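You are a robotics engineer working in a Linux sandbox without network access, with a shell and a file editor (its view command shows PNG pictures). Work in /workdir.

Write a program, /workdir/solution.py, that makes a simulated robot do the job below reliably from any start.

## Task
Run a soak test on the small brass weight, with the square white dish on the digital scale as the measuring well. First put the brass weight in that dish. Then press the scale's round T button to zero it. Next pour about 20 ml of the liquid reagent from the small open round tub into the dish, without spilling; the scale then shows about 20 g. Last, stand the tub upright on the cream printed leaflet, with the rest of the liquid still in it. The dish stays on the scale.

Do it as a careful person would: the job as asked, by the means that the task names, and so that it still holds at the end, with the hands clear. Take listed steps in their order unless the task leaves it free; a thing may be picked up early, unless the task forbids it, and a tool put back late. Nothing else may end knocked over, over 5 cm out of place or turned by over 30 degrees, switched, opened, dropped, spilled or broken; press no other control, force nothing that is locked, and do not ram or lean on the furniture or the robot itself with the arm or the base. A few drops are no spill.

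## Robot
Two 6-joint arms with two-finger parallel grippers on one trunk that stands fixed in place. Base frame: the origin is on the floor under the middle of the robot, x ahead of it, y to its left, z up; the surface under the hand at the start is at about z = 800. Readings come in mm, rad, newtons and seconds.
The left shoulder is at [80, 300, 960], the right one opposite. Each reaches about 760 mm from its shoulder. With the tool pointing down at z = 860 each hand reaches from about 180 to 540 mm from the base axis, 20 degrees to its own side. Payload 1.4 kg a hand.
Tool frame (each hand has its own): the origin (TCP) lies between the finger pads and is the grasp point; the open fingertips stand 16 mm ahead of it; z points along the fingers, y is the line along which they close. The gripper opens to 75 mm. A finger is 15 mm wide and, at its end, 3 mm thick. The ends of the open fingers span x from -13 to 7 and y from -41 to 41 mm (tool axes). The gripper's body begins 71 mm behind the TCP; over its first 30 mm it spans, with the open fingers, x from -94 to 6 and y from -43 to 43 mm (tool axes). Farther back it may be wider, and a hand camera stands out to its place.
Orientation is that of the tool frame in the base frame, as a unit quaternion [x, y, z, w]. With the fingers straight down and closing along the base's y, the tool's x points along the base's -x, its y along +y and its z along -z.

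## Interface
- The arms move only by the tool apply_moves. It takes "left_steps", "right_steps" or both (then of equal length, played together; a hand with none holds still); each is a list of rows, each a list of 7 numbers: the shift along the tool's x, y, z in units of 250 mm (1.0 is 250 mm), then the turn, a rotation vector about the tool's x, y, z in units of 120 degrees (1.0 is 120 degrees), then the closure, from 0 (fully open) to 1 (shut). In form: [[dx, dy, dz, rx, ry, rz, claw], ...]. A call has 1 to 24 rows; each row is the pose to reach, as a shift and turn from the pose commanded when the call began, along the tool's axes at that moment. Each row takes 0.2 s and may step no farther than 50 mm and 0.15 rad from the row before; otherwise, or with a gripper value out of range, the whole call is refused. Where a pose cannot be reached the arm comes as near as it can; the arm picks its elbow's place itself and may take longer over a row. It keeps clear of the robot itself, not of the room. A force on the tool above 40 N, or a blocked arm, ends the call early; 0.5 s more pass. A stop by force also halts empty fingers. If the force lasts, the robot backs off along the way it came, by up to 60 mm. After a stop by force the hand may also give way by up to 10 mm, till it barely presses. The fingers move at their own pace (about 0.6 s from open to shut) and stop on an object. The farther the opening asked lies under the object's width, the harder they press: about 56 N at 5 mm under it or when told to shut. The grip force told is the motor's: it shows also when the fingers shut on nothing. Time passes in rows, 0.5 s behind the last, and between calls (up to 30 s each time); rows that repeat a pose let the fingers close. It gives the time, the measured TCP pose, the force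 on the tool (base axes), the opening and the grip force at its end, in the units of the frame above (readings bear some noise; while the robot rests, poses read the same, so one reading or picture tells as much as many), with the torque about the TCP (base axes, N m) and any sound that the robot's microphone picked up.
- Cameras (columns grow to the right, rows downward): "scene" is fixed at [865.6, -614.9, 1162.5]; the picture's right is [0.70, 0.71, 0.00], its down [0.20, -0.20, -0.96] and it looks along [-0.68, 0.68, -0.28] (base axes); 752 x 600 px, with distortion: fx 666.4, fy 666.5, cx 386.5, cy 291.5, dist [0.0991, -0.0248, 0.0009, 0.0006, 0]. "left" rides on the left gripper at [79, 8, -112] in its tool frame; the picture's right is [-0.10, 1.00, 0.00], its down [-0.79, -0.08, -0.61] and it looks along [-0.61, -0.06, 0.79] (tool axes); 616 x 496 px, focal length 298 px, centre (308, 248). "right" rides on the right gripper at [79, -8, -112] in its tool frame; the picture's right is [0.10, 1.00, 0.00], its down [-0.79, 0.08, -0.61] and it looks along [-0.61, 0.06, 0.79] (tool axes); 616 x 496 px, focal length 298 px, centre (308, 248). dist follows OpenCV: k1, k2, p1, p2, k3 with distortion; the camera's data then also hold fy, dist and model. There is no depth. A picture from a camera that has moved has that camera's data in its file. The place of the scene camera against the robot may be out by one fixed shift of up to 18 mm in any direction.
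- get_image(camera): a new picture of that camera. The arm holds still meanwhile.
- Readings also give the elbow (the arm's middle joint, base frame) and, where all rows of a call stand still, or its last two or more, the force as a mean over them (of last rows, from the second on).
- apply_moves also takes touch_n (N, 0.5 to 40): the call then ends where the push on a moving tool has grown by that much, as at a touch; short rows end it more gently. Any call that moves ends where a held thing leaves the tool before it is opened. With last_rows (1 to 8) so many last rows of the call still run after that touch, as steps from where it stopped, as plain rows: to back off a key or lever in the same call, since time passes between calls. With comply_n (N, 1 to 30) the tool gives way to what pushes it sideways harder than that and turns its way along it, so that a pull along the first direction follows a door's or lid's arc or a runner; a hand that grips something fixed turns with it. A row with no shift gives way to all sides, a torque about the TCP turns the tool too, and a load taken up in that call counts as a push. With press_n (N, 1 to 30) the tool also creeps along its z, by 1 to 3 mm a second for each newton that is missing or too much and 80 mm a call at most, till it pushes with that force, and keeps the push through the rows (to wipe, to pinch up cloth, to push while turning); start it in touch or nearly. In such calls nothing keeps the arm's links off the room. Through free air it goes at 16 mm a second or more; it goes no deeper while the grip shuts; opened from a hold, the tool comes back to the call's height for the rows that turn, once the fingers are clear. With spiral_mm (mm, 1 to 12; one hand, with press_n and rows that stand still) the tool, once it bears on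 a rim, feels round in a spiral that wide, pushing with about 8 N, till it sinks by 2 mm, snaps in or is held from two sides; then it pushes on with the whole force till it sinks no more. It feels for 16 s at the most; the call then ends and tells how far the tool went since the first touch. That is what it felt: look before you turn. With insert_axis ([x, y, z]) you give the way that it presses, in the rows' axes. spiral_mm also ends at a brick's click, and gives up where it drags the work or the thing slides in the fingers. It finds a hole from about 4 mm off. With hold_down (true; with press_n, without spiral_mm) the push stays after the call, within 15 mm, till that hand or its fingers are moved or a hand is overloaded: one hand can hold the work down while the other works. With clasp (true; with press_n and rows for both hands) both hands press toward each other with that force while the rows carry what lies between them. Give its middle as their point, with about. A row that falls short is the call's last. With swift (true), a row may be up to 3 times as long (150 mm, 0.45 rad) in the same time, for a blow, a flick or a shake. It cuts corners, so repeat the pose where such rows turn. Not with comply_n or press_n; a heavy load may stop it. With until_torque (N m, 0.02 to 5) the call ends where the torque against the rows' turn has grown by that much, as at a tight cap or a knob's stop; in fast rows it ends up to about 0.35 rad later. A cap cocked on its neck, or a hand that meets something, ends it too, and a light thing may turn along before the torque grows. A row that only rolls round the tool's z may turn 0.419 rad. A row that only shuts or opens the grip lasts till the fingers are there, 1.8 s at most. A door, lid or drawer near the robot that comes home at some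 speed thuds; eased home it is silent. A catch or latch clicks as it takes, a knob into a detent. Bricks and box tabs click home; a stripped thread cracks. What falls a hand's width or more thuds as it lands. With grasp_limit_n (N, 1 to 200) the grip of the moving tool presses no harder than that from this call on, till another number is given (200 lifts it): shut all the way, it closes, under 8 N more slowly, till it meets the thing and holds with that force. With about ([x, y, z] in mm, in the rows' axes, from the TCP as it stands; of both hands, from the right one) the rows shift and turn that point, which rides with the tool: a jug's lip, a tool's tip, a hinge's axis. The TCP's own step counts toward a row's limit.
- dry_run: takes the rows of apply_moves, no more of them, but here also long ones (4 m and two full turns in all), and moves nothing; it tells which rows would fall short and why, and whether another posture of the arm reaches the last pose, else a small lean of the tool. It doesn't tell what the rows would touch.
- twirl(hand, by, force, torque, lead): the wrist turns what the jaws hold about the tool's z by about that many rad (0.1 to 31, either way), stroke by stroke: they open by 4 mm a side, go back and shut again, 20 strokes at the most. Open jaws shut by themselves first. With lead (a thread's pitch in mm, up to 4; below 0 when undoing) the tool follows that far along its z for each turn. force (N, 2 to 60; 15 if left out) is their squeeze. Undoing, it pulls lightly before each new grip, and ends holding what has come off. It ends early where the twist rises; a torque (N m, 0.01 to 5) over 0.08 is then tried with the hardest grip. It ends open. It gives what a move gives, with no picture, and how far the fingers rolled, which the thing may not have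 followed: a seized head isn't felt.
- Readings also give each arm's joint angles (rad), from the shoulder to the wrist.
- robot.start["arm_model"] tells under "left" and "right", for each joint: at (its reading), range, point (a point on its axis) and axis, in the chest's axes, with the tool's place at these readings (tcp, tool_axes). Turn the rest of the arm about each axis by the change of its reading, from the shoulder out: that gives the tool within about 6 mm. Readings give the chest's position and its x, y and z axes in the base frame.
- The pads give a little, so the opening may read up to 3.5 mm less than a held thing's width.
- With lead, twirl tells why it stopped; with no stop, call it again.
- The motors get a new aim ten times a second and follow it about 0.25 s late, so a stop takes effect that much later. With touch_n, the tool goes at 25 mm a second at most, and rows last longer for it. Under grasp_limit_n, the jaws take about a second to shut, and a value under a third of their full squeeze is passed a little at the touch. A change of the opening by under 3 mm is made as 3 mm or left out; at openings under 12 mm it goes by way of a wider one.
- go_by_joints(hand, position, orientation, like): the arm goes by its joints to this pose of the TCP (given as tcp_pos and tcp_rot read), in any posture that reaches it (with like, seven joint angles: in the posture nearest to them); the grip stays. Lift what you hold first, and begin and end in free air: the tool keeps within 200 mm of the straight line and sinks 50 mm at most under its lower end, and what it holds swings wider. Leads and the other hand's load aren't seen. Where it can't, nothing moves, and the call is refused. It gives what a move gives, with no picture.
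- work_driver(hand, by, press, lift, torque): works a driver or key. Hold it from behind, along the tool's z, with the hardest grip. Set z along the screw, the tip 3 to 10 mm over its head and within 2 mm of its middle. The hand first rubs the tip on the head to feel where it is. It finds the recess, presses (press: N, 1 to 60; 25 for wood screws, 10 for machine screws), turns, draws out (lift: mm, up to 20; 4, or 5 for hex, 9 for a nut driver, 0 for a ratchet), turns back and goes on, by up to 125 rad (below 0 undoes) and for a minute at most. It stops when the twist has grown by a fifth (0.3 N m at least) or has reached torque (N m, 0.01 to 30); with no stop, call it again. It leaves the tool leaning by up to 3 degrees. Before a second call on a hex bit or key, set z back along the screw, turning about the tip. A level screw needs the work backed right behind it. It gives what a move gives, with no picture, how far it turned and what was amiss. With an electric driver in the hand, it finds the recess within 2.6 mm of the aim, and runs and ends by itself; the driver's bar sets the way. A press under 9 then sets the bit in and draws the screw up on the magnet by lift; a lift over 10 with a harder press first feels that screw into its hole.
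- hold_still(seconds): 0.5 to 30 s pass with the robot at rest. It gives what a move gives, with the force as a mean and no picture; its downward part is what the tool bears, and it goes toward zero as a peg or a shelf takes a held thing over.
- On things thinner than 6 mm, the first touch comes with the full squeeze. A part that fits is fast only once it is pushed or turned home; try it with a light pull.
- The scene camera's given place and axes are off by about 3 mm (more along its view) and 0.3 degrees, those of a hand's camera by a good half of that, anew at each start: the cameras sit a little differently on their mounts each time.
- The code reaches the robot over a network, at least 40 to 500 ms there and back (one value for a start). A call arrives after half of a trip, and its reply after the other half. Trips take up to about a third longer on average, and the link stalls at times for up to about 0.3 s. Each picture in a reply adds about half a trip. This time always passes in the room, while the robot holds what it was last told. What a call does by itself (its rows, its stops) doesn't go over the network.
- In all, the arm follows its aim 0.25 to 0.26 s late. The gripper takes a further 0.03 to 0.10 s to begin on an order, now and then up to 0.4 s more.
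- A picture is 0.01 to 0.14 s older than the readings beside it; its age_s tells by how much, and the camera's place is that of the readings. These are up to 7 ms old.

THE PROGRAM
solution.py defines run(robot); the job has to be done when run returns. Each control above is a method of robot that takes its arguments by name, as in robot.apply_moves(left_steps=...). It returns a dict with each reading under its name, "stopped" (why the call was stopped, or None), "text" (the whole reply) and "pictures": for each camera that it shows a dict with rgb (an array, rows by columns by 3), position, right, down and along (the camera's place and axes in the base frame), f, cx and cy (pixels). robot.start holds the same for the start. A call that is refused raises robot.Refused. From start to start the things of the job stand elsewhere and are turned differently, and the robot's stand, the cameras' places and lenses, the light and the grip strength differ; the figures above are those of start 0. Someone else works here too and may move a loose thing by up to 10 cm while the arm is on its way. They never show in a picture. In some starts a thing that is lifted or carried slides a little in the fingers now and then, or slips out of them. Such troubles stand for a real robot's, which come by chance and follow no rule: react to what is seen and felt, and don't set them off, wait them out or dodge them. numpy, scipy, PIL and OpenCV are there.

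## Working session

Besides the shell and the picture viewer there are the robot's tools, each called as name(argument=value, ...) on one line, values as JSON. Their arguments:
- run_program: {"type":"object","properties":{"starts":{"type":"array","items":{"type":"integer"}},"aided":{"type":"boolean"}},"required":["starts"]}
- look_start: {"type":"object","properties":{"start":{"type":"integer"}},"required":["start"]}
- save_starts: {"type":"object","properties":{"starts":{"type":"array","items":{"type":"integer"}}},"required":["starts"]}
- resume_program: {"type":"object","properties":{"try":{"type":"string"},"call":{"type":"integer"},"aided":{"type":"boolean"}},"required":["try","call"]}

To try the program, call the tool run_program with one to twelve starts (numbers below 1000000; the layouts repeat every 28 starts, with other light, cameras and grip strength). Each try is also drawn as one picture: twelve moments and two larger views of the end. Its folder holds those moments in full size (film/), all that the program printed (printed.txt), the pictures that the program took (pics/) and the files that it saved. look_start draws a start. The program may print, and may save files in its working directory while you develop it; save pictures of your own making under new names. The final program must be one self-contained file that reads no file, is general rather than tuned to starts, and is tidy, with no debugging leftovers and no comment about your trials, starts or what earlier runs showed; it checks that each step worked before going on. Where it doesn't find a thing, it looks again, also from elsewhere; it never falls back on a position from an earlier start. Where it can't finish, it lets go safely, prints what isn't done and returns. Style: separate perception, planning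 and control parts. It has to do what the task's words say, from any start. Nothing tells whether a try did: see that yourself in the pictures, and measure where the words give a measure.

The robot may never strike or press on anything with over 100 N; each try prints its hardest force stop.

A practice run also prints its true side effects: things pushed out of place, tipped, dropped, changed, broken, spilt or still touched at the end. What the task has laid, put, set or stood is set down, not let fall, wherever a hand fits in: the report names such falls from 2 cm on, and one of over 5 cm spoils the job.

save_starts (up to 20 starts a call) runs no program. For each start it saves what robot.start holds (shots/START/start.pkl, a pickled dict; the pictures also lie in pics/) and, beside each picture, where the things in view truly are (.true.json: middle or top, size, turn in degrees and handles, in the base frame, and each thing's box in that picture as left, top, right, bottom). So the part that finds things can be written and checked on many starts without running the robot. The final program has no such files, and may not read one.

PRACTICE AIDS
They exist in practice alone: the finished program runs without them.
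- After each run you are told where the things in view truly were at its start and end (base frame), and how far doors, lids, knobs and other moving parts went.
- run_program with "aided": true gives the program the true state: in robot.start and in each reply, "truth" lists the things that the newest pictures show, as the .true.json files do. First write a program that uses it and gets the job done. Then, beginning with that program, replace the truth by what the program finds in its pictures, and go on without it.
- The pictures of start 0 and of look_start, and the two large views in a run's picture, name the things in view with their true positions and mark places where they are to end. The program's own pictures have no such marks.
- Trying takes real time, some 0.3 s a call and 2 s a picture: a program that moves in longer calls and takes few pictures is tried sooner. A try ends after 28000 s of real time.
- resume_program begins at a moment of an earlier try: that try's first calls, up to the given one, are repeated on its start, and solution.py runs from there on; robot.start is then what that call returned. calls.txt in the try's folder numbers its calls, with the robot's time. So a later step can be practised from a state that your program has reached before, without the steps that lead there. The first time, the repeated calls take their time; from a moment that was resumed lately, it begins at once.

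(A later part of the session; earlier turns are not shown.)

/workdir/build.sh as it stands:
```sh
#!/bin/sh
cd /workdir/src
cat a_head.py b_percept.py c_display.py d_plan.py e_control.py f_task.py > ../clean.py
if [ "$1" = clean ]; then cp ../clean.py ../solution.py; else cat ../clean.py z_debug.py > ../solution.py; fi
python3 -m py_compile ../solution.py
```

```bash
cd /workdir; cat src/e_control.py src/f_task.py src/z_debug.py
```

```text
# ----------------------------------------------------------------------------- control

class Arm:
    """Moves one hand to true poses, in spite of its soft joints and their friction."""

    FRICTION = np.array([4, 9, 8, 5, 5, 5]) * 1e-3  # how far a joint trails its command

    def __init__(self, rig, side):
        self.rig, self.side, self.chain = rig, side, rig.world.chains[side]
        self.aim = self.read
        self.opening = FULL_OPENING
        self.trend = np.zeros(6)  # the way that each joint last moved
        self.load = np.zeros((0, 3))  # points of the held thing, in the tool frame

    def reading(self, name):
        return self.rig.readings[f"{self.side}_{name}"]

    @property
    def read(self):
        return Pose(np.array(self.reading("tcp_pos")),
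                    Rotation.from_quat(self.reading("tcp_rot")).as_matrix())

    @property
    def joints(self):
        return np.array(self.reading("joint angles"))[Chain.JOINTS]

    @property
    def width(self):
        return self.reading("width")

    @property
    def pose(self):
        """Where the tool truly is, as far as the pictures have told."""
        return self.read.twisted(self.rig.world.error(self.side))

    @property
    def skin(self):
        return np.vstack([hand_skin(self.side, max(self.opening, self.width)), self.load])

    def send(self, aims, **options):
        """Plays a list of commanded poses; gives the reason if the call was stopped."""
        claw = 1 - self.opening / FULL_OPENING
        rows = [[*(self.aim.local(aim.p) / 250).tolist(),
                 *(turn_of(self.aim.R.T @ aim.R) / (120 * DEG)).tolist(), claw] for aim in aims]
        before = self.joints
        self.rig.call("apply_moves", **{self.side + "_steps": rows}, **options)
        change = self.joints - before
        self.trend = np.where(abs(change) > 0.0015, np.sign(change), self.trend)
        stopped = self.rig.readings["stopped"]
        self.aim = Pose(self.read.p, self.aim.R) if stopped else aims[-1]
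        if stopped:
            self.trend = np.zeros(6)
            if norm(turn_of(self.aim.R @ self.read.R.T)) > 3 * DEG:
                self.aim = self.read
        return stopped

    def aim_for(self, target):
        """The pose to command so that the tool comes to rest on the target."""
        joints = self.rig.planner.joints_for(self.side, target)
        read = target.twisted(-self.rig.world.error(self.side, joints))
        jacobian = self.chain.forward(self.joints)[1]
        way = self.chain.joint_step(jacobian, self.read.twist_to(read))
        lag = self.chain.joint_step(jacobian, self.read.twist_to(self.aim))
        if joints is not None and norm(way) > 0.1:
            way, jacobian = joints - self.joints, self.chain.forward(joints)[1]
        lag += self.FRICTION * np.where(abs(way) > 0.002, np.sign(way) - self.trend, 0)
        return read.twisted(jacobian @ np.clip(lag, -0.03, 0.03))

    def move(self, target, pace=30.0):
        """Straight to the target, easing in and out, at about `pace` mm a row."""
        end = self.aim_for(target)
        twist = self.aim.twist_to(end)
        length = max(norm(twist[:3]), 330 * norm(twist[3:]))
        count = int(max(min(length / pace + 1, 22), length / 30) + 1)
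        shares = (1 - np.cos(np.pi * np.arange(1, count + 1) / count)) / 2
        aims = line_between(self.aim, end, shares) + [end] * (length > 60)
        for first in range(0, len(aims), 24):
            stopped = self.send(aims[first:first + 24])
            if stopped:
                raise Setback(f"the {self.side} hand was {stopped}")

    def travel(self, target, pace=30.0, margin=20.0):
        """To the target, clear of the things on the table."""
        for stop in self.rig.planner.route(self.side, self.pose, target, self.skin, margin):
            self.move(stop, pace)

    def settle(self, target, tolerance=1.5):
        """Works off what a move has left over."""
        for _ in range(4):
            twist = self.pose.twist_to(target)
            if norm(twist[:3]) < tolerance and norm(twist[3:]) < 1.2 * DEG:
                break
            self.move(target, 8)

    def set_opening(self, opening):
        self.opening = opening
        self.send([self.aim])

    def grip(self, force):
        self.opening = 0.0
        self.send([self.aim], grasp_limit_n=force)
        self.rig.wait(0.5)

    def lower_onto(self, gap, force):
        """Goes down till the hand bears on something that is believed to lie `gap` below.

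        Gives how much of the gap was left. Friction can feign a touch, so one that comes
        early is tried again.
        """
        top, strikes = self.read.p[2], 0
        while strikes < 2:
            height = self.read.p[2]
            depth = gap - (top - height) + 16
            rows = int(np.clip(depth / 1.5, 2, 24))
            stopped = self.send([self.aim.shifted(-UP * depth * (k + 1) / rows) for k in range(rows)],
                                touch_n=force + 2 * strikes)
            left = gap - (top - self.read.p[2])
            if left < -10:
                raise Setback(f"the {self.side} hand met nothing below it")
            if left < 2.5 or not stopped:
                break
            strikes += height - self.read.p[2] < 1.5
        return left


class Rig:
    """The robot with its latest readings, both arms, and what is known of the table."""

    def __init__(self, robot):
        self.robot, self.readings = robot, robot.start
        self.world = World({side: Chain(robot.start, side) for side in SIDES})
        self.planner = Planner(self.world)
        self.arms = {side: Arm(self, side) for side in SIDES}
        self.mounts = {side: self.arms[side].read.local(robot.start["pictures"][side]["position"])
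                       for side in SIDES}

    def call(self, control, **arguments):
        try:
            self.readings = getattr(self.robot, control)(**arguments)
        except self.robot.Refused as refusal:
            raise Setback(f"{control} was refused: {refusal}")
        for side, arm in self.arms.items():
            self.world.arm_moved(side, arm.joints)

    def wait(self, seconds):
        self.call("hold_still", seconds=seconds)

    def view(self, camera):
        """A new picture, taken at rest, with the hands and what they hold blanked out."""
        own = self.arms.get(camera)
        for _ in range(4):
            picture = self.robot.get_image(camera=camera)["pictures"][camera]
            if not own or norm(own.read.local(picture["position"]) - self.mounts[camera]) < 0.8:
                break
            self.wait(0.5)
        view = View(camera, picture, own and own.read)
        view.correct(self.world.error(camera))
        for side, arm in self.arms.items():
            for part in hand_points(side, arm.width)[:3 if arm is own else 4]:
                view.cover(view.free, arm.pose.apply(part), 5)
        view.bare = view.free.copy()
        for arm in self.arms.values():
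            if len(arm.load):
                view.cover(view.free, arm.pose.apply(arm.load), 9)
        return view

    def look(self, camera, *names):
        """Takes a picture and gives those of the named things that it shows."""
        view = self.view(camera)
        return {name for name in World.THINGS if name in names and self.world.locate(view, name)}


# ----------------------------------------------------------------------------- task

class Job:
    """The four steps; each checks its own result and is tried again after a setback."""

    def __init__(self, robot):
        self.rig = Rig(robot)
        self.world, self.planner, self.arms = self.rig.world, self.rig.planner, self.rig.arms
        self.display = Display()
        self.carrier = None  # the arm that holds the tub
        self.hold = None     # its tool's pose in the frame of the tub's foot
        self.tub_home = None
        self.poured = 0

    # -- finding and reading

    def park(self, side):
        self.arms[side].travel(next(self.planner.surveys(side)))

    def overview(self, side, name, swings=(0, 20, -20)):
        """Looks at a thing from a little way off; True if it is seen."""
        distances = (230, 280, 340) if name in ("weight", "tub") else (310, 260, 360)
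        target = self.world.place(name, SCALE_TOP)
        pose = next(self.planner.viewpoints(side, target, distances, (55, 45, 65, 36, 74), swings), None)
        if pose is None:
            return False
        self.arms[side].travel(pose)
        return name in self.rig.look(side, *self.standing())

    def standing(self):
        return [name for name in World.THINGS if name != "tub" or self.carrier is None]

    def find(self, name):
        """Makes sure that a thing's place is known, searching from place to place if it is not."""
        if name in self.world.known or name in self.rig.look("scene", *self.standing()):
            return
        for side in SIDES:
            if self.arms[side] is not self.carrier:
                for pose in self.planner.surveys(side):
                    self.arms[side].travel(pose)
                    if name in self.rig.look(side, *self.standing()):
                        return
                self.park(side)
        if name not in self.rig.look("scene", *self.standing()):
            raise Setback(f"the {name} is nowhere to be seen")

    def confirm(self, side, name):
        """Sees a thing with this hand's camera; one that is gone from its place is sought anew."""
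        for _ in range(2):
            self.find(name)
            if any(self.overview(side, name, swings) for swings in ((0, 20, -20), (30, -30))):
                return
            self.world.known.discard(name)
        raise Setback(f"the {side} camera does not find the {name}")

    def grams(self, side):
        """What the display shows, by this hand's camera or else the scene's; None if unclear."""
        for camera in (side, "scene", side):
            view = self.rig.view(camera)
            self.world.locate(view, "scale")
            number, clearness = self.display.read(view, self.world.frame("scale"))
            if clearness > 1.25:
                return number
        return None

    def check_display(self, side, busy=np.zeros((1, 3))):
        """Brings a hand's camera to where it reads the display clearly, and gives the number."""
        for pose in itertools.islice(self.planner.display_viewpoints(side, busy), 6):
            self.arms[side].travel(pose)
            view = self.rig.view(side)
            if self.world.locate(view, "scale"):
                self.world.locate(view, "dish")
                number, clearness = self.display.read(view, self.world.frame("scale"))
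                if clearness > 1.6:
                    return number
        raise Setback("the display cannot be read")

    def survey(self):
        self.rig.look("scene", *World.THINGS)
        for arm in self.arms.values():
            arm.move(arm.pose.shifted(UP * 70))
        for side in SIDES:
            self.park(side)
            self.rig.look(side, "leaflet", "scale")
            self.rig.look(side, *World.THINGS)
        for name in World.THINGS:
            self.find(name)

    # -- the weight

    def weight_in_dish(self):
        return self.world.floor_at(self.world.place("weight", 0)) == DISH_FLOOR

    def take_weight(self, arm, lean):
        arm.set_opening(WEIGHT_OPENING)
        for height in (45, 14):
            for _ in range(4):
                grip = self.planner.weight_pick(arm.side, lean)
                if grip is None:
                    raise Setback("the weight lies where the hand cannot take it")
                arm.travel(grip.shifted(UP * height), margin=8)
                arm.settle(grip.shifted(UP * height))
                expected = self.world.place("weight", 0)
                if not self.rig.look(arm.side, "weight"):
                    raise Setback("the weight is not under the hand")
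                if norm(self.world.place("weight", 0) - expected) < 8:
                    break
        floor = self.world.floor_at(self.world.place("weight", 0))
        grip = self.planner.weight_pick(arm.side, lean) or grip
        arm.settle(grip.shifted(UP * 10))
        left = arm.lower_onto(lowest_gap(arm.pose.apply(arm.skin), floor), 5)
        if left > 9:
            raise Setback("the fingers met something above the table")
        self.world.felt(arm.side, arm.pose.R @ FINGERTIP, left)
        for _ in range(3):
            if not self.rig.look(arm.side, "weight"):
                raise Setback("the weight is not between the fingers")
            off = (self.world.place("weight", 0) - arm.pose.apply(WEIGHT_GRIP)) * [1, 1, 0]
            if norm(off) > 12:
                raise Setback("the weight is not between the fingers")
            target = arm.pose.shifted(off + UP * (1.5 - lowest_gap(arm.pose.apply(arm.skin), floor)))
            if norm(off) < 2:
                break
            arm.settle(target)
        arm.grip(15)
        arm.load = WEIGHT_GRIP + np.array(list(itertools.product((-7, 7), repeat=3)))
        arm.move(arm.pose.shifted(UP * 22), 6)
        self.check_weight_held(arm)

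    def check_weight_held(self, arm):
        if not 6 < arm.width < 17:
            raise Setback(f"the weight is not in the fingers, which read {arm.width} mm")

    def set_weight_down(self, arm, lean):
        for height in (38, 32):
            drop = self.planner.weight_drop(arm.side, lean)
            if drop is None:
                raise Setback("the dish is out of reach")
            arm.travel(drop.shifted(UP * height), 15, margin=10)
            self.check_weight_held(arm)
            if "dish" not in self.rig.look(arm.side, "scale", "dish"):
                self.rig.look("scene", "scale", "dish")
        drop = self.planner.weight_drop(arm.side, lean) or drop
        arm.settle(drop.shifted(UP * 32), 5)
        arm.move(drop.shifted(UP * 12), 6)
        self.check_weight_held(arm)
        arm.lower_onto(arm.pose.p[2] - drop.p[2], 4)
        self.release(arm, 28.0, UP * 45)

    def release(self, arm, opening, retreat):
        arm.set_opening(opening)
        arm.load = arm.load[:0]
        arm.move(arm.pose.shifted(retreat), 8)

    def weight_step(self):
        self.find("weight")
        side = self.planner.nearer_side(self.world.place("weight", 0))[0]
        self.confirm(side, "dish")
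        self.confirm(side, "weight")
        if not self.weight_in_dish():
            side, lean = self.planner.weight_hand()
            self.take_weight(self.arms[side], lean)
            self.world.known.discard("weight")
            self.set_weight_down(self.arms[side], lean)
            self.world.put("weight", np.r_[self.world.place("dish", 0)[:2], 0])
            self.confirm(side, "weight")
            if not self.weight_in_dish():
                raise Setback("the weight is not in the dish")

    # -- the button

    def zero_step(self):
        self.find("scale")
        side = self.planner.nearer_side(self.world.place("scale", 0, BUTTON_AT))[0]
        arm = self.arms[side]
        arm.set_opening(0.0)
        self.confirm(side, "scale")
        for force in (6, 9, 13):
            for height in (45, 14):
                arm.travel(self.planner.button_press(side).shifted(UP * height), margin=12)
                self.rig.look(side, "scale", "dish")
                arm.settle(self.planner.button_press(side).shifted(UP * height), 2)
            arm.lower_onto(arm.pose.apply(FINGERTIP)[2] - BUTTON_TOP, force)
            arm.move(arm.pose.shifted(UP * 40))
            shown = self.check_display(side)
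            if shown == 0:
                return
        raise Setback(f"the scale shows {shown} g after its button was pressed")

    # -- the tub

    def take_tub(self):
        self.find("tub")
        self.find("leaflet")
        side = self.planner.nearer_side(self.world.place("leaflet", 0))[0]
        self.confirm(side, "dish")
        self.confirm(side, "tub")
        side, hold = self.planner.tub_hand()
        arm = self.arms[side]
        arm.set_opening(FULL_OPENING)

        def approach(standoff):
            tub = self.planner.tub_stance(side, self.world.place("tub", TABLE_Z), hold)
            if tub is None:
                raise Setback("the tub stands where the hand cannot take it")
            grip = tub.times(hold)
            return grip.shifted(-grip.R[:, 2] * standoff)

        for standoff in TUB_STANDOFFS:
            if standoff == TUB_STANDOFFS[0]:
                arm.travel(approach(standoff))
            else:
                arm.move(approach(standoff), 7)
            expected = self.world.place("tub", 0)
            if "tub" not in self.rig.look(side, "scale", "leaflet", "tub"):
                raise Setback("the tub is not ahead of the hand")
            if norm(self.world.place("tub", 0) - expected) > 10:
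                raise Setback("the tub has been moved")
            arm.settle(approach(standoff))
        self.tub_home = self.world.place("tub", TABLE_Z)
        arm.grip(15)
        if not 58 < arm.width < 69:
            raise Setback(f"the tub is not in the fingers, which read {arm.width} mm")
        self.carrier = arm
        self.world.known.discard("tub")
        self.set_hold(Pose(self.tub_home, turn(UP * heading_of(arm.pose.R[:, 2])))
                      .inverse().times(arm.pose))
        self.check_tub_held()
        arm.move(arm.pose.shifted(UP * 25), 4)
        self.check_tub_held()

    def set_hold(self, hold):
        self.hold, self.carrier.load = hold, hold.local(tub_points())

    def check_tub_held(self):
        """Sees how the tub sits in the fingers now."""
        arm = self.carrier
        if arm.width < 50:
            self.carrier, arm.load = None, arm.load[:0]
            raise Setback("the tub has left the fingers")
        self.set_hold(seen_hold(self.rig.view(arm.side), self.hold) or self.hold)

    def pour_step(self):
        if self.carrier is None:
            self.take_tub()
        arm = self.carrier
        watcher = next(side for side in SIDES if side != arm.side)

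        def planned():
            pour = self.planner.pour(arm.side, self.hold)
            if pour is None:
                raise Setback("the dish is out of reach for pouring")
            return pour

        def pose_at(tilt):
            return self.planner.pour_pose(arm.side, pour, self.hold, tilt)

        pour = planned()
        sweep = np.vstack([pose_at(tilt).apply(arm.skin[::4]) for tilt in np.linspace(0, 1.3, 5)])
        self.poured = self.check_display(watcher, sweep)
        arm.travel(pose_at(0), 8, margin=12)
        self.check_tub_held()
        if "dish" not in self.rig.look(watcher, "scale", "dish"):
            self.rig.look("scene", "scale", "dish")
        pour = planned()
        arm.settle(pose_at(0), 4)
        tilt = 0.0
        try:
            while self.poured < DOSE:
                tilt += next_tilt_step(tilt, self.poured)
                if tilt > STEEPEST_POUR + 8 * DEG or not self.planner.reaches(arm.side, pose_at(tilt)):
                    raise Setback(f"the tub tips no farther, with {self.poured} g poured")
                arm.move(pose_at(tilt), 8)
                self.watch_flow(watcher)
        finally:
            for back in np.arange(tilt - 20 * DEG, -20 * DEG, -20 * DEG):
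                arm.move(pose_at(max(back, 0)), 20)
        self.poured = self.grams(watcher) or self.poured

    def watch_flow(self, watcher):
        """Waits till the display stands still or shows the dose."""
        for _ in range(12):
            self.rig.wait(1.0 if self.poured else 0.5)
            shown = self.grams(watcher)
            if shown is None or not self.poured - 1 <= shown <= self.poured + 15:
                raise Setback("the display cannot be followed")
            steady, self.poured = shown == self.poured, shown
            if steady or shown >= DOSE:
                return

    def stand_tub(self, stance):
        """Sets the held tub down at what `stance` gives, which is asked again after each look."""
        arm = self.carrier
        for height in (35, 14):
            arm.travel(stance().shifted(UP * height).times(self.hold), 8, margin=12)
            self.rig.look(arm.side, "leaflet")
            self.check_tub_held()
        tub = stance()
        arm.settle(tub.shifted(UP * 10).times(self.hold), 4)
        arm.lower_onto(lowest_gap(arm.pose.apply(arm.load), TABLE_Z), 4)
        foot = arm.pose.apply(self.hold.inverse().p)
        self.carrier = None
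        self.release(arm, FULL_OPENING, -arm.pose.R[:, 2] * TUB_STANDOFFS[0])
        self.world.put("tub", np.r_[foot[:2], 0])

    def tub_on_leaflet(self):
        off = self.world.frame("leaflet").local(self.world.place("tub", 0))[:2]
        return (abs(off) + TUB_FOOT_RADIUS < np.divide(LEAFLET_SIZE, 2)).all()

    def leaflet_step(self):
        if self.carrier is None:
            self.take_tub()
        side = self.carrier.side
        self.find("leaflet")

        def stance():
            tub = self.planner.leaflet_stance(side, self.hold)
            if tub is None:
                raise Setback("the leaflet is out of reach")
            return tub

        self.stand_tub(stance)
        self.confirm(side, "tub")
        if not self.tub_on_leaflet():
            raise Setback("the tub does not stand on the leaflet")

    # -- the whole

    def recover(self):
        """Brings the hands into a state from which a step can begin again."""
        for arm in self.arms.values():
            if arm is self.carrier:
                continue
            if len(arm.load) and arm.width > 5:
                bottom = arm.pose.apply(WEIGHT_GRIP) - UP * WEIGHT_HEIGHT / 2
                arm.lower_onto(bottom[2] - self.world.floor_at(bottom), 4)
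                self.release(arm, 28.0, UP * 45)
            arm.load = arm.load[:0]
            if arm.pose.p[2] < TABLE_Z + 100:
                arm.set_opening(max(arm.opening, min(arm.width + 12, FULL_OPENING)))
                arm.move(arm.pose.shifted(UP * 20 - arm.pose.R[:, 2] * 60), 10)
            self.park(arm.side)

    def let_go(self):
        """Leaves the hands empty and clear of everything."""
        if self.carrier:
            side = self.carrier.side
            self.stand_tub(lambda: self.planner.tub_stance(side, self.tub_home, self.hold))
        self.recover()

    def run(self):
        steps = [("put the weight in the dish", self.weight_step),
                 ("zero the scale", self.zero_step),
                 (f"pour {DOSE} g into the dish", self.pour_step),
                 ("stand the tub on the leaflet", self.leaflet_step)]
        steps.insert(0, ("find the things", self.survey))
        setbacks = 0
        try:
            while steps and setbacks < 5:
                try:
                    steps[0][1]()
                    steps, setbacks = steps[1:], 0
                except Setback as setback:
                    print(f"Trying to {steps[0][0]}: {setback}.")
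                    setbacks += 1
                    self.recover()
            self.let_go()
        except Setback as setback:
            print(f"Stopped: {setback}.")
        if steps:
            print("Not done:", "; ".join(name for name, _ in steps) + ".")
        else:
            print(f"Done; the scale shows {self.poured} g.")


def run(robot):
    Job(robot).run()


# ---- development only
import pickle as _pk, traceback as _tb, time as _tm
np.set_printoptions(suppress=True, linewidth=200, precision=1)
_LOG = []; _F = open('debug.txt', 'w'); _J = {}
def _d(*a): print(*a, file=_F, flush=True)
def _wrap(cls, name, after):
    f = getattr(cls, name)
    def g(self, *a, **k):
        r = f(self, *a, **k); after(self, r, *a, **k); return r
    setattr(cls, name, g)
def _mv(s, r, target, *a, **k):
    t = s.pose.twist_to(target); _d('%.1f' % s.rig.readings['clock'], 'move', s.side, target.p, 'left', t[:3], t[3:] / DEG, 'w', s.width, 'q3 %.2f' % s.joints[2], 'F', s.reading('force'))
_wrap(Arm, 'move', _mv)
_wrap(Arm, 'send', lambda s, r, *a, **k: r and _d('   stop', r[:90], s.pose.p, s.reading('force')))
_wrap(Arm, 'lower_onto', lambda s, r, *a, **k: _d('   lower', a, 'left %.1f' % r, s.reading('force')))
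_wrap(Arm, 'grip', lambda s, r, *a, **k: _d('   grip', s.width, s.reading('finger_force')))
def _ti(s, r, view, name, fit): _d('   saw', view.camera, name, '%.2f/%.2f' % (fit.share, fit.seen), s.frame(name).p[:2], 'err', s.error(view.camera)[:3], s.error(view.camera)[3:] / DEG)
_wrap(World, 'take_in', _ti)
def _rd(s, r, view, scale):
    _d('   read', view.camera, r[0], '%.2f' % r[1]); ink = s.ink(view, scale)
    if ink is not None: _LOG.append(('ink', view.camera, r, ink))
_wrap(Display, 'read', _rd)
def _vw(s, r, cam):
    _d('  view', cam, len(_LOG)); _LOG.append(('view', cam, {k: v for k, v in s.readings.items() if k not in ('pictures', 'text')}, dict(s.world.__dict__, mean=s.world.mean.copy(), cov=s.world.cov.copy(), known=set(s.world.known), joints=dict(s.world.joints), chains=None), cv2.imencode('.png', r.rgb)[1], cv2.imencode('.png', r.free)[1], tuple(r.pivot), tuple(r.mount), r.focal, r.centre, r.lens))
_wrap(Rig, 'view', _vw)
def _sh(s, r, hold): _d('   hold', hold.p, turn_of(hold.R @ tool_pose(UP, 0, 55 * DEG).R.T) / DEG)
_wrap(Job, 'set_hold', _sh)
_wrap(Planner, 'pour', lambda s, r, *a: _d('   pour', r and (r.spot, r.heading / DEG, r.aside / DEG)))
_wrap(Planner, 'weight_hand', lambda s, r, *a: _d('   weight hand', r[0], r[1] / DEG))
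_nts = next_tilt_step
def next_tilt_step(tilt, poured, *a): _d('   TILT %.1f' % (tilt / DEG), poured); return _nts(tilt, poured, *a)
_si = Setback.__init__
def _sb(s, m): _d('SETBACK', m); _si(s, m)
Setback.__init__ = _sb
def run(robot):
    try: Job(robot).run()
    except Exception: _d(_tb.format_exc()); print(_tb.format_exc()[-600:])
    _pk.dump((_LOG, {k: v for k, v in robot.start.items() if k != 'pictures'}), open('log.pkl', 'wb'))
```

```bash
cd /workdir; ./build.sh; ls runs
```

```text
003_start0
004_start0
005_start0
006_start101
006_start102
006_start103
006_start104
006_start105
006_start106
006_start107
006_start108
006_start109
006_start110
006_start111
006_start113
```

run_program(starts=[112])

```text
start 112: the program ran to its end; ended at 1 s after 1 calls; force stops 0; side effects: none; picture: runs/007_start112/film.png
truly, at the start (base frame, mm): brass ballast weight middle [263.0, -362.0, 807.0], turned 31.0 degrees; parts dish middle [470.0, -150.0, 829.0], turned 0.0 degrees; kitchen scale tare button middle [505.0, -236.0, 819.0], slid to -0.0 (shut 0.0, open 2.0); ballast tub middle [402.0, 62.0, 829.0], turned 85.0 degrees; instruction leaflet middle [590.0, 90.0, 800.0], its own corners [[478.0, 154.0, 800.0], [493.0, 4.0, 800.0], [702.0, 26.0, 800.0], [687.0, 176.0, 800.0]], 100% lying open; kitchen scale middle [450.0, -150.0, 809.0], turned 0.0 degrees; pod motor middle [564.0, -464.0, 823.0], turned 0.0 degrees; toothed track middle [560.0, -465.0, 802.0], slid to -0.0 (shut -130.0, open 140.0); tail lead middle [684.0, -446.0, 804.0]; sponge middle [690.0, 560.0, 876.0]; release card middle [780.0, 200.0, 800.0], turned 8.0 degrees; sticky tab middle [783.0, 178.0, 801.0], turned 8.0 degrees; rocker arm middle [760.0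, -560.0, 840.0], turned to -0.0 degrees (shut 0.0, open 35.0)
truly, at the end (base frame, mm): brass ballast weight middle [263.0, -362.0, 807.0], turned 31.0 degrees; parts dish middle [470.0, -150.0, 829.0], turned 0.0 degrees; kitchen scale tare button middle [505.0, -236.0, 819.0], slid to -0.0 (shut 0.0, open 2.0); ballast tub middle [402.0, 62.0, 829.0], turned 85.0 degrees; instruction leaflet middle [590.0, 90.0, 800.0], its own corners [[478.0, 154.0, 800.0], [493.0, 4.0, 800.0], [702.0, 26.0, 800.0], [687.0, 176.0, 800.0]], 100% lying open; kitchen scale middle [450.0, -150.0, 809.0], turned 0.0 degrees; pod motor middle [564.0, -464.0, 823.0], turned 0.0 degrees; toothed track middle [560.0, -465.0, 802.0], slid to -0.0 (shut -130.0, open 140.0); tail lead middle [684.0, -446.0, 804.0]; sponge middle [690.0, 560.0, 876.0]; release card middle [780.0, 200.0, 800.0], turned 8.0 degrees; sticky tab middle [783.0, 178.0, 801.0], turned 8.0 degrees; rocker arm middle [760.0, -560.0, 840.0], turned to -0.0 degrees (shut 0.0, open 35.0)
truly, parts that move: kitchen scale tare button slides from 0 (shut) to 2 (open) mm: -0 at the start, -0 to -0 on the way, -0 at the end; toothed track slides from -130 (shut) to 140 (open) mm: -0 at the start, -0 to -0 on the way, -0 at the end; rocker arm turns from 0 (shut) to 35 (open) degrees: -0 at the start, -0 to -0 on the way, -0 at the end

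    try: Job(robot).run()
         ~~~~~~~~~~~~~~^^
  File "solution.py", line 1475, in run
    steps[0][1]()
    ~~~~~~~~~~~^^
  File "solution.py", line 1195, in survey
    arm.move(arm.pose.shifted(UP * 70))
    ~~~~~~~~^^^^^^^^^^^^^^^^^^^^^^^^^^^
  File "solution.py", line 1502, in g
    r = f(self, *a, **k); after(self, r, *a, **k); return r
  File "solution.py", line 1018, in move
    aims = line_between(self.aim, end, shares) + [end] * (length > 60)
                                                 ~~~~~~^~~~~~~~~~~~~~~
TypeError: can't multiply sequence by non-int of type 'numpy.bool'
```

```bash
cd /workdir; sed -i 's/\[end\] \* (length > 60)/[end] * int(length > 60)/' src/e_control.py; ./build.sh
```

```text
(no output)
```

run_program(starts=[112])

```text
start 112: the program ran to its end; ended at 379 s after 294 calls; force stops 0; side effects: none; picture: runs/008_start112/film.png
truly, at the start (base frame, mm): brass ballast weight middle [263.0, -362.0, 807.0], turned 31.0 degrees; parts dish middle [470.0, -150.0, 829.0], turned 0.0 degrees; kitchen scale tare button middle [505.0, -236.0, 819.0], slid to -0.0 (shut 0.0, open 2.0); ballast tub middle [402.0, 62.0, 829.0], turned 85.0 degrees; instruction leaflet middle [590.0, 90.0, 800.0], its own corners [[478.0, 154.0, 800.0], [493.0, 4.0, 800.0], [702.0, 26.0, 800.0], [687.0, 176.0, 800.0]], 100% lying open; kitchen scale middle [450.0, -150.0, 809.0], turned 0.0 degrees; pod motor middle [564.0, -464.0, 823.0], turned 0.0 degrees; toothed track middle [560.0, -465.0, 802.0], slid to -0.0 (shut -130.0, open 140.0); tail lead middle [684.0, -446.0, 804.0]; sponge middle [690.0, 560.0, 876.0]; release card middle [780.0, 200.0, 800.0], turned 8.0 degrees; sticky tab middle [783.0,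 178.0, 801.0], turned 8.0 degrees; rocker arm middle [760.0, -560.0, 840.0], turned to -0.0 degrees (shut 0.0, open 35.0)
truly, at the end (base frame, mm): brass ballast weight middle [459.0, -155.0, 829.0], turned 67.0 degrees; parts dish middle [470.0, -150.0, 829.0], turned 0.0 degrees; kitchen scale tare button middle [505.0, -236.0, 819.0], slid to -0.0 (shut 0.0, open 2.0); ballast tub middle [402.0, 62.0, 829.0], turned 85.0 degrees; instruction leaflet middle [590.0, 90.0, 800.0], its own corners [[478.0, 154.0, 800.0], [493.0, 4.0, 800.0], [702.0, 26.0, 800.0], [687.0, 176.0, 800.0]], 100% lying open; kitchen scale middle [450.0, -150.0, 809.0], turned 0.0 degrees; pod power switch middle [557.0, -456.0, 843.0], slid to 0.0 (shut 0.0, open 6.0); pod motor middle [564.0, -464.0, 823.0], turned 0.0 degrees; toothed track middle [560.0, -465.0, 802.0], slid to -0.0 (shut -130.0, open 140.0)
truly, parts that move: kitchen scale tare button slides from 0 (shut) to 2 (open) mm: -0 at the start, -0 to 2 on the way, -0 at the end; toothed track slides from -130 (shut) to 140 (open) mm: -0 at the start, -0 to -0 on the way, -0 at the end; rocker arm turns from 0 (shut) to 35 (open) degrees: -0 at the start, -0 to -0 on the way, -0 at the end; pod power switch slides from 0 (shut) to 6 (open) mm: 0 at the start, 0 to 0 on the way, 0 at the end; tail left key slides from 0 (shut) to 2 (open) mm: -0 at the start, -0 to -0 on the way, -0 at the end; tail right key slides from 0 (shut) to 2 (open) mm: -0 at the start, -0 to -0 on the way, -0 at the end; channel switch slides from 0 (shut) to 8 (open) mm: 8 at the start, 8 to 8 on the way, 8 at the end; climb key slides from 0 (shut) to 2 (open) mm: -0 at the start, -0 to -0 on the way, -0 at the end
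Trying to pour 20 g into the dish: the tub is not ahead of the hand.
Trying to pour 20 g into the dish: the tub is not ahead of the hand.
Trying to pour 20 g into the dish: the tub is not ahead of the hand.
Trying to pour 20 g into the dish: the tub is not ahead of the hand.
Trying to pour 20 g into the dish: the tub is not ahead of the hand.
Not done: pour 20 g into the dish; stand the tub on the leaflet.
```

```bash
cd /workdir; sed -n 1,190p runs/008_start112/debug.txt | cut -c1-170
```

```text
  view scene 0
   saw scene scale 0.85/0.97 [ 446.3 -146.9] err [-0.   0.  -7.8] [ 0.1 -0.  -0. ]
   saw scene dish 1.00/1.00 [ 467.1 -147.8] err [-0.   0.  -7.9] [ 0. -0. -0.]
   saw scene leaflet 1.00/0.76 [587.5  91.8] err [-0.   0.  -7.9] [ 0. -0. -0.]
   saw scene tub 0.93/1.00 [399.9  62.9] err [-0.  0. -8.] [ 0. -0.  0.]
   saw scene weight 1.00/1.00 [ 257.6 -359.3] err [-0.  0. -8.] [ 0. -0.  0.]
4.8 move right [ 396.9 -303.   954.7] left [0.7 0.2 1.8] [ 0.  -0.3  0.1] w 74.9 q3 1.41 F [0.3, 0.4, -1.6]
6.6 move left [397.  298.9 955.2] left [0.4 0.3 0.9] [-0.  -0.3 -0. ] w 74.9 q3 1.41 F [-1.2, 1.2, -2.2]
9.0 move right [ 335.8 -210.5 1090. ] left [ 3.4 -1.3  2.4] [-0.4 -0.8 -0.3] w 74.9 q3 1.45 F [0.5, -0.3, -2.0]
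  view right 1
   saw right scale 0.98/0.89 [ 449.3 -148.6] err [0.7 2.3 1.4] [ 1.  -0.6 -1.9]
   saw right leaflet 1.00/0.85 [590.   86.6] err [0.1 2.4 2.2] [ 0.5 -0.6 -2.1]
  view right 2
   saw right scale 0.99/0.90 [ 449.  -151.2] err [0.2 2.3 2.1] [ 0.6 -0.6 -2.1]
   saw right dish 0.99/1.00 [ 469.1 -151.2] err [0.3 2.3 1.8] [ 0.6 -0.6 -2.1]
   saw right leaflet 1.00/0.85 [589.6  85.7] err [0.2 2.3 1.9] [ 0.5 -0.6 -2.2]
   saw right tub 0.70/1.00 [402.5  59.7] err [0.4 2.2 1.2] [ 0.5 -0.8 -2.1]
12.8 move left [ 335.8  210.3 1090. ] left [2.4 0.6 2.8] [ 0.5 -0.8  0.1] w 74.9 q3 1.44 F [0.5, 1.2, -1.9]
  view left 3
   saw left scale 0.95/0.92 [ 451.7 -147.8] err [-0.  -0.5  4.7] [ 2.3 -1.3 -0.7]
   saw left leaflet 1.00/1.00 [591.5  89.3] err [ 1.9 -0.8  1.3] [ 2.  -1.2 -0.9]
  view left 4
   saw left scale 0.97/0.78 [ 450.9 -148. ] err [ 1.4 -1.   2.3] [ 2.1 -1.2 -0.8]
   saw left dish 1.00/1.00 [ 471. -148.] err [ 1.2 -0.9  3.1] [ 2.1 -1.1 -0.7]
   saw left leaflet 1.00/1.00 [591.4  90. ] err [ 1.5 -0.9  2.6] [ 2.1 -1.1 -0.8]
   saw left tub 0.86/1.00 [404.2  62.5] err [ 2.2 -0.7  1.4] [ 1.9 -1.2 -0.9]
26.1 move right [ 410.7 -162.4  994.9] left [-1.6  1.3 -1.6] [0.4 0.7 0.1] w 74.9 q3 1.53 F [0.0, -0.4, 0.5]
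  view right 5
   saw right scale 0.98/0.72 [ 451.7 -148. ] err [1.6 4.9 0.5] [ 0.5 -0.8 -2.1]
   saw right dish 0.93/1.00 [ 471.8 -148. ] err [1.7 4.8 0.2] [ 0.5 -0.8 -2.1]
   saw right leaflet 1.00/0.80 [592.4  89.6] err [1.8 4.9 0.2] [ 0.5 -0.8 -2.1]
   saw right tub 0.85/1.00 [405.4  63.2] err [ 2.1  4.8 -0.1] [ 0.4 -0.9 -2.1]
30.0 move right [ 249.6 -346.6  929.4] left [-3.3  1.3 -3.2] [-0.2  0.9  0.5] w 74.9 q3 2.38 F [2.6, 0.9, 0.7]
  view right 6
   saw right scale 0.99/0.51 [ 451.5 -147.8] err [2.4 2.7 1.7] [ 0.1 -1.2 -2. ]
   saw right dish 0.94/1.00 [ 471.5 -147.8] err [2.6 2.8 1.8] [ 0.1 -1.1 -2. ]
   saw right weight 1.00/1.00 [ 265.2 -359.7] err [2.3 2.5 2. ] [ 0.2 -1.1 -2.1]
   weight hand right 14.999999999999998
34.1 move right [ 260.7 -358.4  861.6] left [ 2.7 -1.   2.8] [-0.6 -0.9 -0.3] w 39.9 q3 2.48 F [-0.1, 0.9, 0.5]
35.5 move right [ 260.7 -358.4  861.6] left [ 0.4 -0.2  0. ] [ 0.2 -0.1  0.2] w 39.9 q3 2.48 F [1.7, -0.9, -0.8]
  view right 7
   saw right weight 1.00/1.00 [ 265.8 -359.7] err [1.6 2.  1.2] [-0.1 -1.  -2.1]
37.3 move right [ 261.4 -358.4  830.6] left [-0.8 -0.1 -1. ] [-0.1  0.2 -0.1] w 39.9 q3 2.55 F [-0.6, -0.2, 1.5]
  view right 8
   saw right weight 1.00/1.00 [ 266.2 -359.6] err [1.3 1.8 1. ] [-0.1 -1.  -2.1]
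39.0 move right [ 261.7 -358.4  826.6] left [-0.1  0.3  1. ] [0.1 0.  0.1] w 39.9 q3 2.57 F [-0.3, -0.7, 1.7]
   stop stopped in row 8 (right hand): the force on the tool changed by as much as was asked; the  [ 260.6 -358.4  817. ] [0.3, -0.9, 1.5]
   lower (np.float64(9.1358615298916), 5) left 0.4 [0.3, -0.9, 1.5]
  view right 9
   saw right weight 1.00/1.00 [ 266.3 -359.6] err [1.3 1.8 0.7] [-0.1 -1.  -2.1]
   grip 9.5 24.2
48.3 move right [ 260.6 -358.3  838.6] left [ 0.4 -0.6 -0.1] [-0.  -0.2  0. ] w 9.5 q3 2.53 F [0.1, -1.9, -4.2]
49.7 move right [ 260.2 -357.7  853.7] left [-0.7  0.5 -0.3] [-0.   0.   0.1] w 9.5 q3 2.49 F [0.2, 0.8, -3.2]
54.9 move right [ 460.2 -152.6  875.6] left [ 2.2 -3.5 -0.4] [-0.3  0.2 -0. ] w 9.5 q3 1.49 F [-3.6, -1.0, -0.7]
  view right 10
   saw right scale 0.87/0.69 [ 451.8 -148.2] err [ 1.4  3.1 -0.7] [ 0.3 -0.9 -2.1]
   saw right dish 0.90/0.79 [ 471.9 -148.2] err [ 1.6  2.9 -0.7] [ 0.3 -0.9 -2.1]
56.7 move right [ 460.1 -152.6  869.6] left [-0.9  0.5 -0.8] [ 0.  -0.2 -0.5] w 9.5 q3 1.49 F [-4.6, 0.2, -0.3]
  view right 11
   saw right scale 0.82/0.70 [ 452.  -148.2] err [ 1.   4.5 -0.9] [ 0.3 -0.9 -1.9]
   saw right dish 0.90/0.76 [ 472.  -148.2] err [ 1.   4.5 -0.9] [ 0.2 -0.9 -1.9]
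59.3 move right [ 460.1 -152.6  849.6] left [0.4 1.4 0.6] [-0.1  0.1 -0.1] w 9.5 q3 1.55 F [-0.3, 0.3, 1.8]
   stop stopped in row 4 (right hand): the force on the tool changed by as much as was asked; the  [ 456.  -154.9  844.6] [-0.3, -0.1, -1.4]
   stop stopped in row 4 (right hand): the force on the tool changed by as much as was asked; the  [ 457.7 -154.1  844.8] [-0.5, -0.8, 0.6]
   stop stopped in row 13 (right hand): the force on the tool changed by as much as was asked; the [ 458.1 -153.2  837.1] [-3.1, -1.5, -0.6]
   lower (np.float64(11.3502439796315), 4) left -0.5 [-3.1, -1.5, -0.6]
69.7 move right [ 458.  -153.7  882.4] left [1.2 1.3 5.5] [ 0.2 -1.   0.1] w 27.7 q3 1.47 F [-0.3, 0.3, -2.1]
71.1 move right [ 454.6 -146.1  929.4] left [-0.5 -0.9  0.1] [ 0.1  0.2 -0.1] w 27.7 q3 1.53 F [4.8, 0.4, -0.5]
  view right 12
   saw right scale 0.96/0.59 [ 452.  -148.2] err [ 1.6  3.9 -0.1] [ 0.5 -0.8 -2. ]
   saw right dish 0.95/1.00 [ 472.  -148.1] err [ 1.7  3.7 -0.2] [ 0.5 -0.8 -2. ]
   saw right leaflet 1.00/0.69 [592.3  89.6] err [ 1.8  3.9 -0.2] [ 0.4 -0.7 -2.1]
   saw right tub 0.92/0.61 [404.9  63.4] err [ 1.7  3.8 -0.3] [ 0.4 -0.8 -2.1]
   saw right weight 1.00/1.00 [ 461.8 -152.9] err [ 1.7  3.8 -0.3] [ 0.4 -0.8 -2.1]
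76.2 move right [ 391.7 -163.2  994.9] left [ 0.4  0.3 -1.5] [-0.   0.  -0.1] w 0.0 q3 1.61 F [4.7, 0.3, 2.0]
  view right 13
   saw right scale 0.99/0.79 [ 452.  -148.4] err [2.4 4.1 0.5] [ 0.4 -0.8 -2.2]
   saw right dish 1.00/1.00 [ 472.  -148.3] err [2.5 4.2 0.3] [ 0.4 -0.8 -2.1]
   saw right leaflet 1.00/0.80 [592.2  89.4] err [2.5 4.3 0.3] [ 0.3 -0.8 -2.1]
   saw right tub 0.77/1.00 [404.9  63.3] err [2.5 4.3 0.2] [ 0.3 -0.8 -2.1]
   saw right weight 1.00/1.00 [ 461.8 -153.1] err [2.5 4.3 0.2] [ 0.3 -0.8 -2.1]
79.6 move right [ 505.5 -234.9  882.2] left [-1.9 -0.7 -3.1] [-0.3  0.8 -0.4] w 0.0 q3 1.31 F [-5.2, 0.2, -1.6]
  view right 14
   saw right scale 0.90/0.49 [ 451.9 -148.6] err [ 1.5  3.6 -0.2] [ 0.1 -0.9 -2. ]
   saw right dish 0.87/0.86 [ 472.  -148.4] err [ 1.7  3.6 -0.5] [ 0.2 -1.  -1.9]
81.5 move right [ 505.5 -234.9  882.2] left [ 0.1  1.  -0.4] [ 0.  -0.2  0.5] w 0.0 q3 1.29 F [1.5, 1.0, 1.2]
83.0 move right [ 505.5 -234.9  851.2] left [ 1.9 -1.2  1.7] [ 0.  -0.8 -0.7] w 0.0 q3 1.38 F [0.9, -0.6, 2.0]
  view right 15
   saw right scale 0.87/0.48 [ 451.9 -148.4] err [ 2.1  1.5 -0.6] [ 0.2 -1.  -2. ]
   saw right dish 0.97/0.75 [ 472.  -148.3] err [ 2.3  1.4 -0.8] [ 0.2 -1.  -2.1]
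84.9 move right [ 505.5 -234.7  851.2] left [0.8 0.8 4.4] [ 0.1 -0.3  0.5] w 0.0 q3 1.39 F [3.7, -0.8, -0.8]
86.4 move right [ 505.5 -234.7  851.2] left [-0.6  0.  -1.7] [ 0.1  0.1 -0.3] w 0.0 q3 1.38 F [0.0, -0.4, -2.2]
   stop stopped in row 5 (right hand): the force on the tool changed by as much as was asked; the  [ 507.8 -234.3  853. ] [1.0, -0.2, 0.0]
   lower (np.float64(15.708559410232397), 6) left -4.4 [1.4, 0.9, 3.6]
94.6 move right [ 511.3 -233.7  873. ] left [ 1.1 -0.3  7.7] [-0.  -0.7 -0.1] w 0.0 q3 1.36 F [0.6, 0.2, -1.7]
97.8 move right [ 419.7 -265.5  921.5] left [-1.2 -1.8  0.1] [0.4 0.6 0.3] w 0.0 q3 1.98 F [3.3, -0.3, -0.5]
  view right 16
   saw right scale 0.88/0.84 [ 452.2 -148.5] err [0.4 2.2 0.8] [ 0.1 -0.3 -1.5]
   saw right dish 0.84/0.88 [ 472.2 -148.4] err [0.6 2.3 1. ] [ 0.1 -0.2 -1.5]
   read right 0 1.65
102.1 move left [404.5 -86.6 981.5] left [-1.8  2.1 -2.6] [ 0.8  0.2 -1. ] w 74.9 q3 1.03 F [-3.0, 5.6, -3.0]
  view left 18
   saw left scale 0.94/0.70 [ 450.7 -149.5] err [-1.1 -1.6  1.5] [ 1.4 -1.9 -0.3]
   saw left dish 1.00/1.00 [ 470.4 -149.3] err [-1.  -1.4  1.9] [ 1.4 -1.9 -0.4]
   saw left weight 1.00/1.00 [ 460.  -154.5] err [-1.  -1.4  1.9] [ 1.4 -1.9 -0.4]
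112.2 move left [385.3  64.6 929.4] left [1.2 0.  4.1] [ 0.  -0.8  1.1] w 74.9 q3 1.66 F [-0.7, 0.1, -1.0]
  view left 19
   saw left scale 0.98/0.52 [ 450.8 -149.1] err [-1.  -2.6  2.4] [ 1.8 -1.7 -1. ]
   saw left dish 1.00/0.34 [ 470.7 -149. ] err [-1.  -2.5  2.5] [ 1.8 -1.7 -1. ]
   saw left leaflet 0.99/0.70 [590.4  89.6] err [-0.5 -3.   1.2] [ 1.6 -1.7 -1. ]
   saw left tub 0.92/1.00 [403.1  62.5] err [-0.4 -2.8  1.1] [ 1.5 -1.7 -1.1]
   pour (array([ 469.5, -139.3]), np.float64(-47.54155664059932), -70.0)
123.4 move left [343.1 104.  878.4] left [ 0.4  1.3 -1.1] [ 0.5 -0.4 -0.3] w 74.9 q3 2.67 F [2.2, -2.0, 1.6]
  view left 20
   saw left scale 0.93/0.43 [ 451.6 -149.4] err [ 0.8 -1.9  2.8] [ 1.5 -1.6  0.1]
   saw left leaflet 0.96/0.82 [590.9  89.5] err [ 0.5 -2.   2.3] [ 1.4 -1.4  0.1]
   saw left tub 0.86/1.00 [403.8  62.4] err [ 0.6 -2.   2.7] [ 1.5 -1.3  0.1]
125.5 move left [343.8 103.9 878.4] left [0.8 0.2 1.5] [-0.2  0.   0.1] w 74.9 q3 2.68 F [0.6, 1.2, 1.8]
127.0 move left [343.8 103.9 878.4] left [-0.4  0.2 -0.1] [-0.   0.   0.1] w 74.9 q3 2.68 F [0.0, -1.5, -3.4]
129.2 move left [367.4  87.6 858.4] left [ 0.8  0.8 -1.1] [ 0.1 -0.1 -0.1] w 74.9 q3 2.61 F [-2.8, 1.8, 0.7]
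  view left 21
   saw left scale 0.83/0.43 [ 451.5 -149.3] err [ 0.9 -2.   2.7] [ 1.5 -1.3  0.3]
   saw left leaflet 0.95/0.82 [591.3  89.5] err [ 0.8 -1.6  2.5] [ 1.5 -1.3  0.3]
   saw left tub 0.80/1.00 [403.8  62.5] err [ 1.  -1.8  2.8] [ 1.6 -1.3  0.4]
137.9 move left [367.3  87.6 858.4] left [-1.1 -0.8  1.4] [-0.2  0.3 -0. ] w 74.9 q3 2.62 F [-0.5, -0.2, 3.9]
139.1 move left [367.3  87.6 858.4] left [ 0.7 -1.6  0.7] [-0.1 -0.3 -0.3] w 74.9 q3 2.62 F [0.6, -1.5, -2.6]
140.3 move left [367.3  87.6 858.4] left [1.4 0.5 0.5] [-0.2  0.1  0.3] w 74.9 q3 2.62 F [-1.1, 2.4, 2.2]
141.7 move left [367.3  87.6 858.4] left [-3.   1.4 -2.3] [ 0.3  0.2 -0.2] w 74.9 q3 2.60 F [-4.0, 1.1, 0.7]
144.2 move left [401.   64.4 829.7] left [ 0.7 -0.4 -0.7] [ 0.  -0.1 -0.4] w 74.9 q3 2.48 F [-1.7, 2.6, 2.7]
  view left 22
   saw left scale 0.84/0.39 [ 451.4 -149.3] err [ 1.2 -1.5  2.6] [ 1.7 -1.2  0.5]
   saw left leaflet 0.92/0.75 [591.3  89.4] err [ 1.3 -1.5  2.5] [ 1.6 -1.3  0.4]
SETBACK the tub is not ahead of the hand
154.1 move right [ 335.8 -210.5 1090. ] left [ 2.3  1.1 -4.8] [-0.3 -0.  -0.5] w 0.0 q3 1.41 F [-2.0, -1.7, -3.6]
157.8 move left [360.4  92.5 884.7] left [ 0.5  0.5 -0.3] [ 0.1 -0.1  0.4] w 74.9 q3 2.60 F [2.9, -1.1, -0.5]
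160.7 move left [ 335.8  210.3 1090. ] left [-2.7 -1.9  2.1] [ 0.4 -0.2  0. ] w 74.9 q3 1.45 F [-3.1, 0.6, -3.1]
164.1 move left [403.9 -87.3 981.5] left [ 0.2  2.5 -7. ] [ 0.8  0.7 -1.1] w 74.9 q3 1.03 F [-1.7, 2.3, -1.0]
  view left 23
   saw left scale 0.97/0.70 [ 451.4 -149.4] err [-0.7 -2.1  2.2] [ 1.5 -1.9 -0.3]
   saw left dish 1.00/1.00 [ 471.3 -149.2] err [-0.4 -1.9  2.3] [ 1.5 -1.8 -0.3]
   saw left weight 1.00/1.00 [ 460.9 -154.7] err [-0.4 -1.9  2.3] [ 1.5 -1.8 -0.3]
173.9 move left [386.3  64.6 929.4] left [ 3.5 -1.7  5.7] [-0.7 -0.9  0.8] w 74.9 q3 1.67 F [3.3, -2.7, 0.4]
  view left 24
   saw left scale 0.99/0.50 [ 451.4 -149.2] err [-0.6 -2.9  2.7] [ 1.9 -1.6 -1.1]
   saw left dish 1.00/0.33 [ 471.4 -149. ] err [-0.6 -2.8  2.8] [ 1.9 -1.6 -1.1]
   saw left leaflet 1.00/0.69 [591.4  89.6] err [-0.1 -3.4  1.4] [ 1.6 -1.6 -1.1]
   saw left tub 0.94/1.00 [403.8  62.4] err [ 0.1 -3.1  1.3] [ 1.6 -1.6 -1.1]
   pour (array([ 470.2, -139.4]), np.float64(-47.500802211879005), -70.0)
185.0 move left [343.8 103.9 878.4] left [ 0.1  0.6 -1.9] [ 0.3 -0.4  0.1] w 74.9 q3 2.67 F [2.0, -3.2, -0.8]
  view left 25
   saw left scale 0.93/0.43 [ 451.8 -149.4] err [ 1.2 -2.3  3.3] [ 1.6 -1.6  0.2]
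   saw left leaflet 0.95/0.84 [591.6  89.6] err [ 0.9 -2.3  2.8] [ 1.5 -1.4  0.2]
   saw left tub 0.85/1.00 [404.1  62.4] err [ 0.9 -2.3  3. ] [ 1.5 -1.3  0.2]
193.4 move left [344.  103.8 878.4] left [-0.9 -0.9  2.2] [-0.2  0.2 -0.3] w 74.9 q3 2.69 F [-1.2, 0.9, 0.9]
194.9 move left [344.  103.8 878.4] left [-1.5  0.2 -2.7] [ 0.1  0.2 -0.2] w 74.9 q3 2.68 F [0.7, -0.4, -3.1]
196.3 move left [344.  103.8 878.4] left [ 0.8 -0.6  1.2] [ 0.1 -0.   0.3] w 74.9 q3 2.69 F [-0.1, -0.7, 3.9]
197.5 move left [344.  103.8 878.4] left [0.3 2.  0.2] [ 0.2 -0.1 -0.2] w 74.9 q3 2.68 F [-2.1, 2.7, -0.9]
199.5 move left [367.6  87.6 858.4] left [ 0.7 -0.8  0.6] [-0.3 -0.4  0.1] w 74.9 q3 2.61 F [-3.0, 1.4, 1.9]
  view left 26
   saw left scale 0.81/0.41 [ 451.8 -149.3] err [ 0.9 -2.4  2.8] [ 1.6 -1.3  0.3]
   saw left leaflet 0.94/0.84 [591.7  89.6] err [ 0.8 -2.3  2.6] [ 1.6 -1.4  0.3]
   saw left tub 0.74/1.00 [404.1  62.4] err [ 0.7 -2.6  3. ] [ 1.6 -1.3  0.3]
208.1 move left [401.3  64.3 829.7] left [-0.7  0.6 -1.6] [0.3 0.4 0. ] w 74.9 q3 2.48 F [-3.2, 1.1, 2.3]
  view left 27
   saw left scale 0.82/0.39 [ 451.8 -149.2] err [ 0.5 -2.8  2.6] [ 1.7 -1.2  0.4]
   saw left leaflet 0.92/0.77 [591.8  89.6] err [ 0.6 -2.7  2.5] [ 1.7 -1.3  0.4]
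SETBACK the tub is not ahead of the hand
213.4 move right [ 335.8 -210.5 1090. ] left [2.2 1.1 1.2] [ 0.4 -0.6  0.1] w 0.0 q3 1.43 F [-0.6, 0.1, 2.4]
217.2 move left [361.5  92.1 884.9] left [-0.5 -0.3 -0.4] [ 0.2  0.1 -0. ] w 74.9 q3 2.61 F [2.5, -2.6, -1.5]
220.0 move left [ 335.8  210.3 1090. ] left [-0.6 -2.2  1.7] [-0.4 -0.6  0.1] w 74.9 q3 1.44 F [-2.6, -0.5, -3.5]
223.4 move left [404.2 -87.3 981.5] left [ 1.2  2.  -7.6] [ 1.   0.4 -0.9] w 74.9 q3 1.03 F [-5.2, 4.7, -2.3]
  view left 28
   saw left scale 0.95/0.70 [ 451.8 -149.3] err [-0.2 -2.2  2. ] [ 1.6 -2.  -0.3]
   saw left dish 0.99/1.00 [ 471.7 -149.2] err [ 0.1 -1.9  2.1] [ 1.6 -1.9 -0.3]
   saw left weight 1.00/1.00 [ 461.2 -154.8] err [ 0.2 -1.9  2.1] [ 1.6 -1.9 -0.3]
233.4 move left [386.7  64.7 929.4] left [ 3.8 -0.   4.9] [-0.4 -0.7  0.8] w 74.9 q3 1.67 F [2.7, -3.3, 0.2]
  view left 29
   saw left scale 0.99/0.51 [ 451.8 -149.2] err [-0.2 -2.9  2.5] [ 1.8 -1.6 -1.1]
   saw left dish 1.00/0.33 [ 471.7 -149. ] err [-0.2 -2.8  2.7] [ 1.8 -1.7 -1.1]
   saw left leaflet 0.99/0.69 [591.9  89.7] err [ 0.1 -3.3  1.5] [ 1.6 -1.6 -1. ]
   saw left tub 0.89/1.00 [404.2  62.4] err [ 0.2 -3.1  1.4] [ 1.6 -1.7 -1.1]
   pour (array([ 470.5, -139.4]), np.float64(-47.476577790227424), -70.0)
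238.0 move left [344.1 103.9 878.4] left [-0.8 -0.7 -1.6] [ 0.3 -0.3 -0.2] w 74.9 q3 2.67 F [3.5, -1.1, -0.5]
  view left 30
   saw left scale 0.91/0.43 [ 452.1 -149.3] err [ 1.3 -2.3  3.3] [ 1.6 -1.5  0.3]
   saw left leaflet 0.97/0.84 [592.   89.7] err [ 1.  -2.1  2.9] [ 1.5 -1.4  0.3]
   saw left tub 0.83/1.00 [404.3  62.4] err [ 1.1 -2.1  3.1] [ 1.5 -1.3  0.3]
246.4 move left [344.2 103.8 878.4] left [1.2 0.3 2.2] [ 0.  -0.  -0.2] w 74.9 q3 2.69 F [0.6, 1.0, 2.6]
247.8 move left [344.2 103.8 878.4] left [-1.7  0.7 -2.6] [-0.   0.2  0.2] w 74.9 q3 2.67 F [-0.2, -0.1, -3.5]
249.3 move left [344.2 103.8 878.4] left [ 0.8 -1.7  2.8] [-0.  -0.  -0.3] w 74.9 q3 2.69 F [-1.4, 0.5, 1.4]
```

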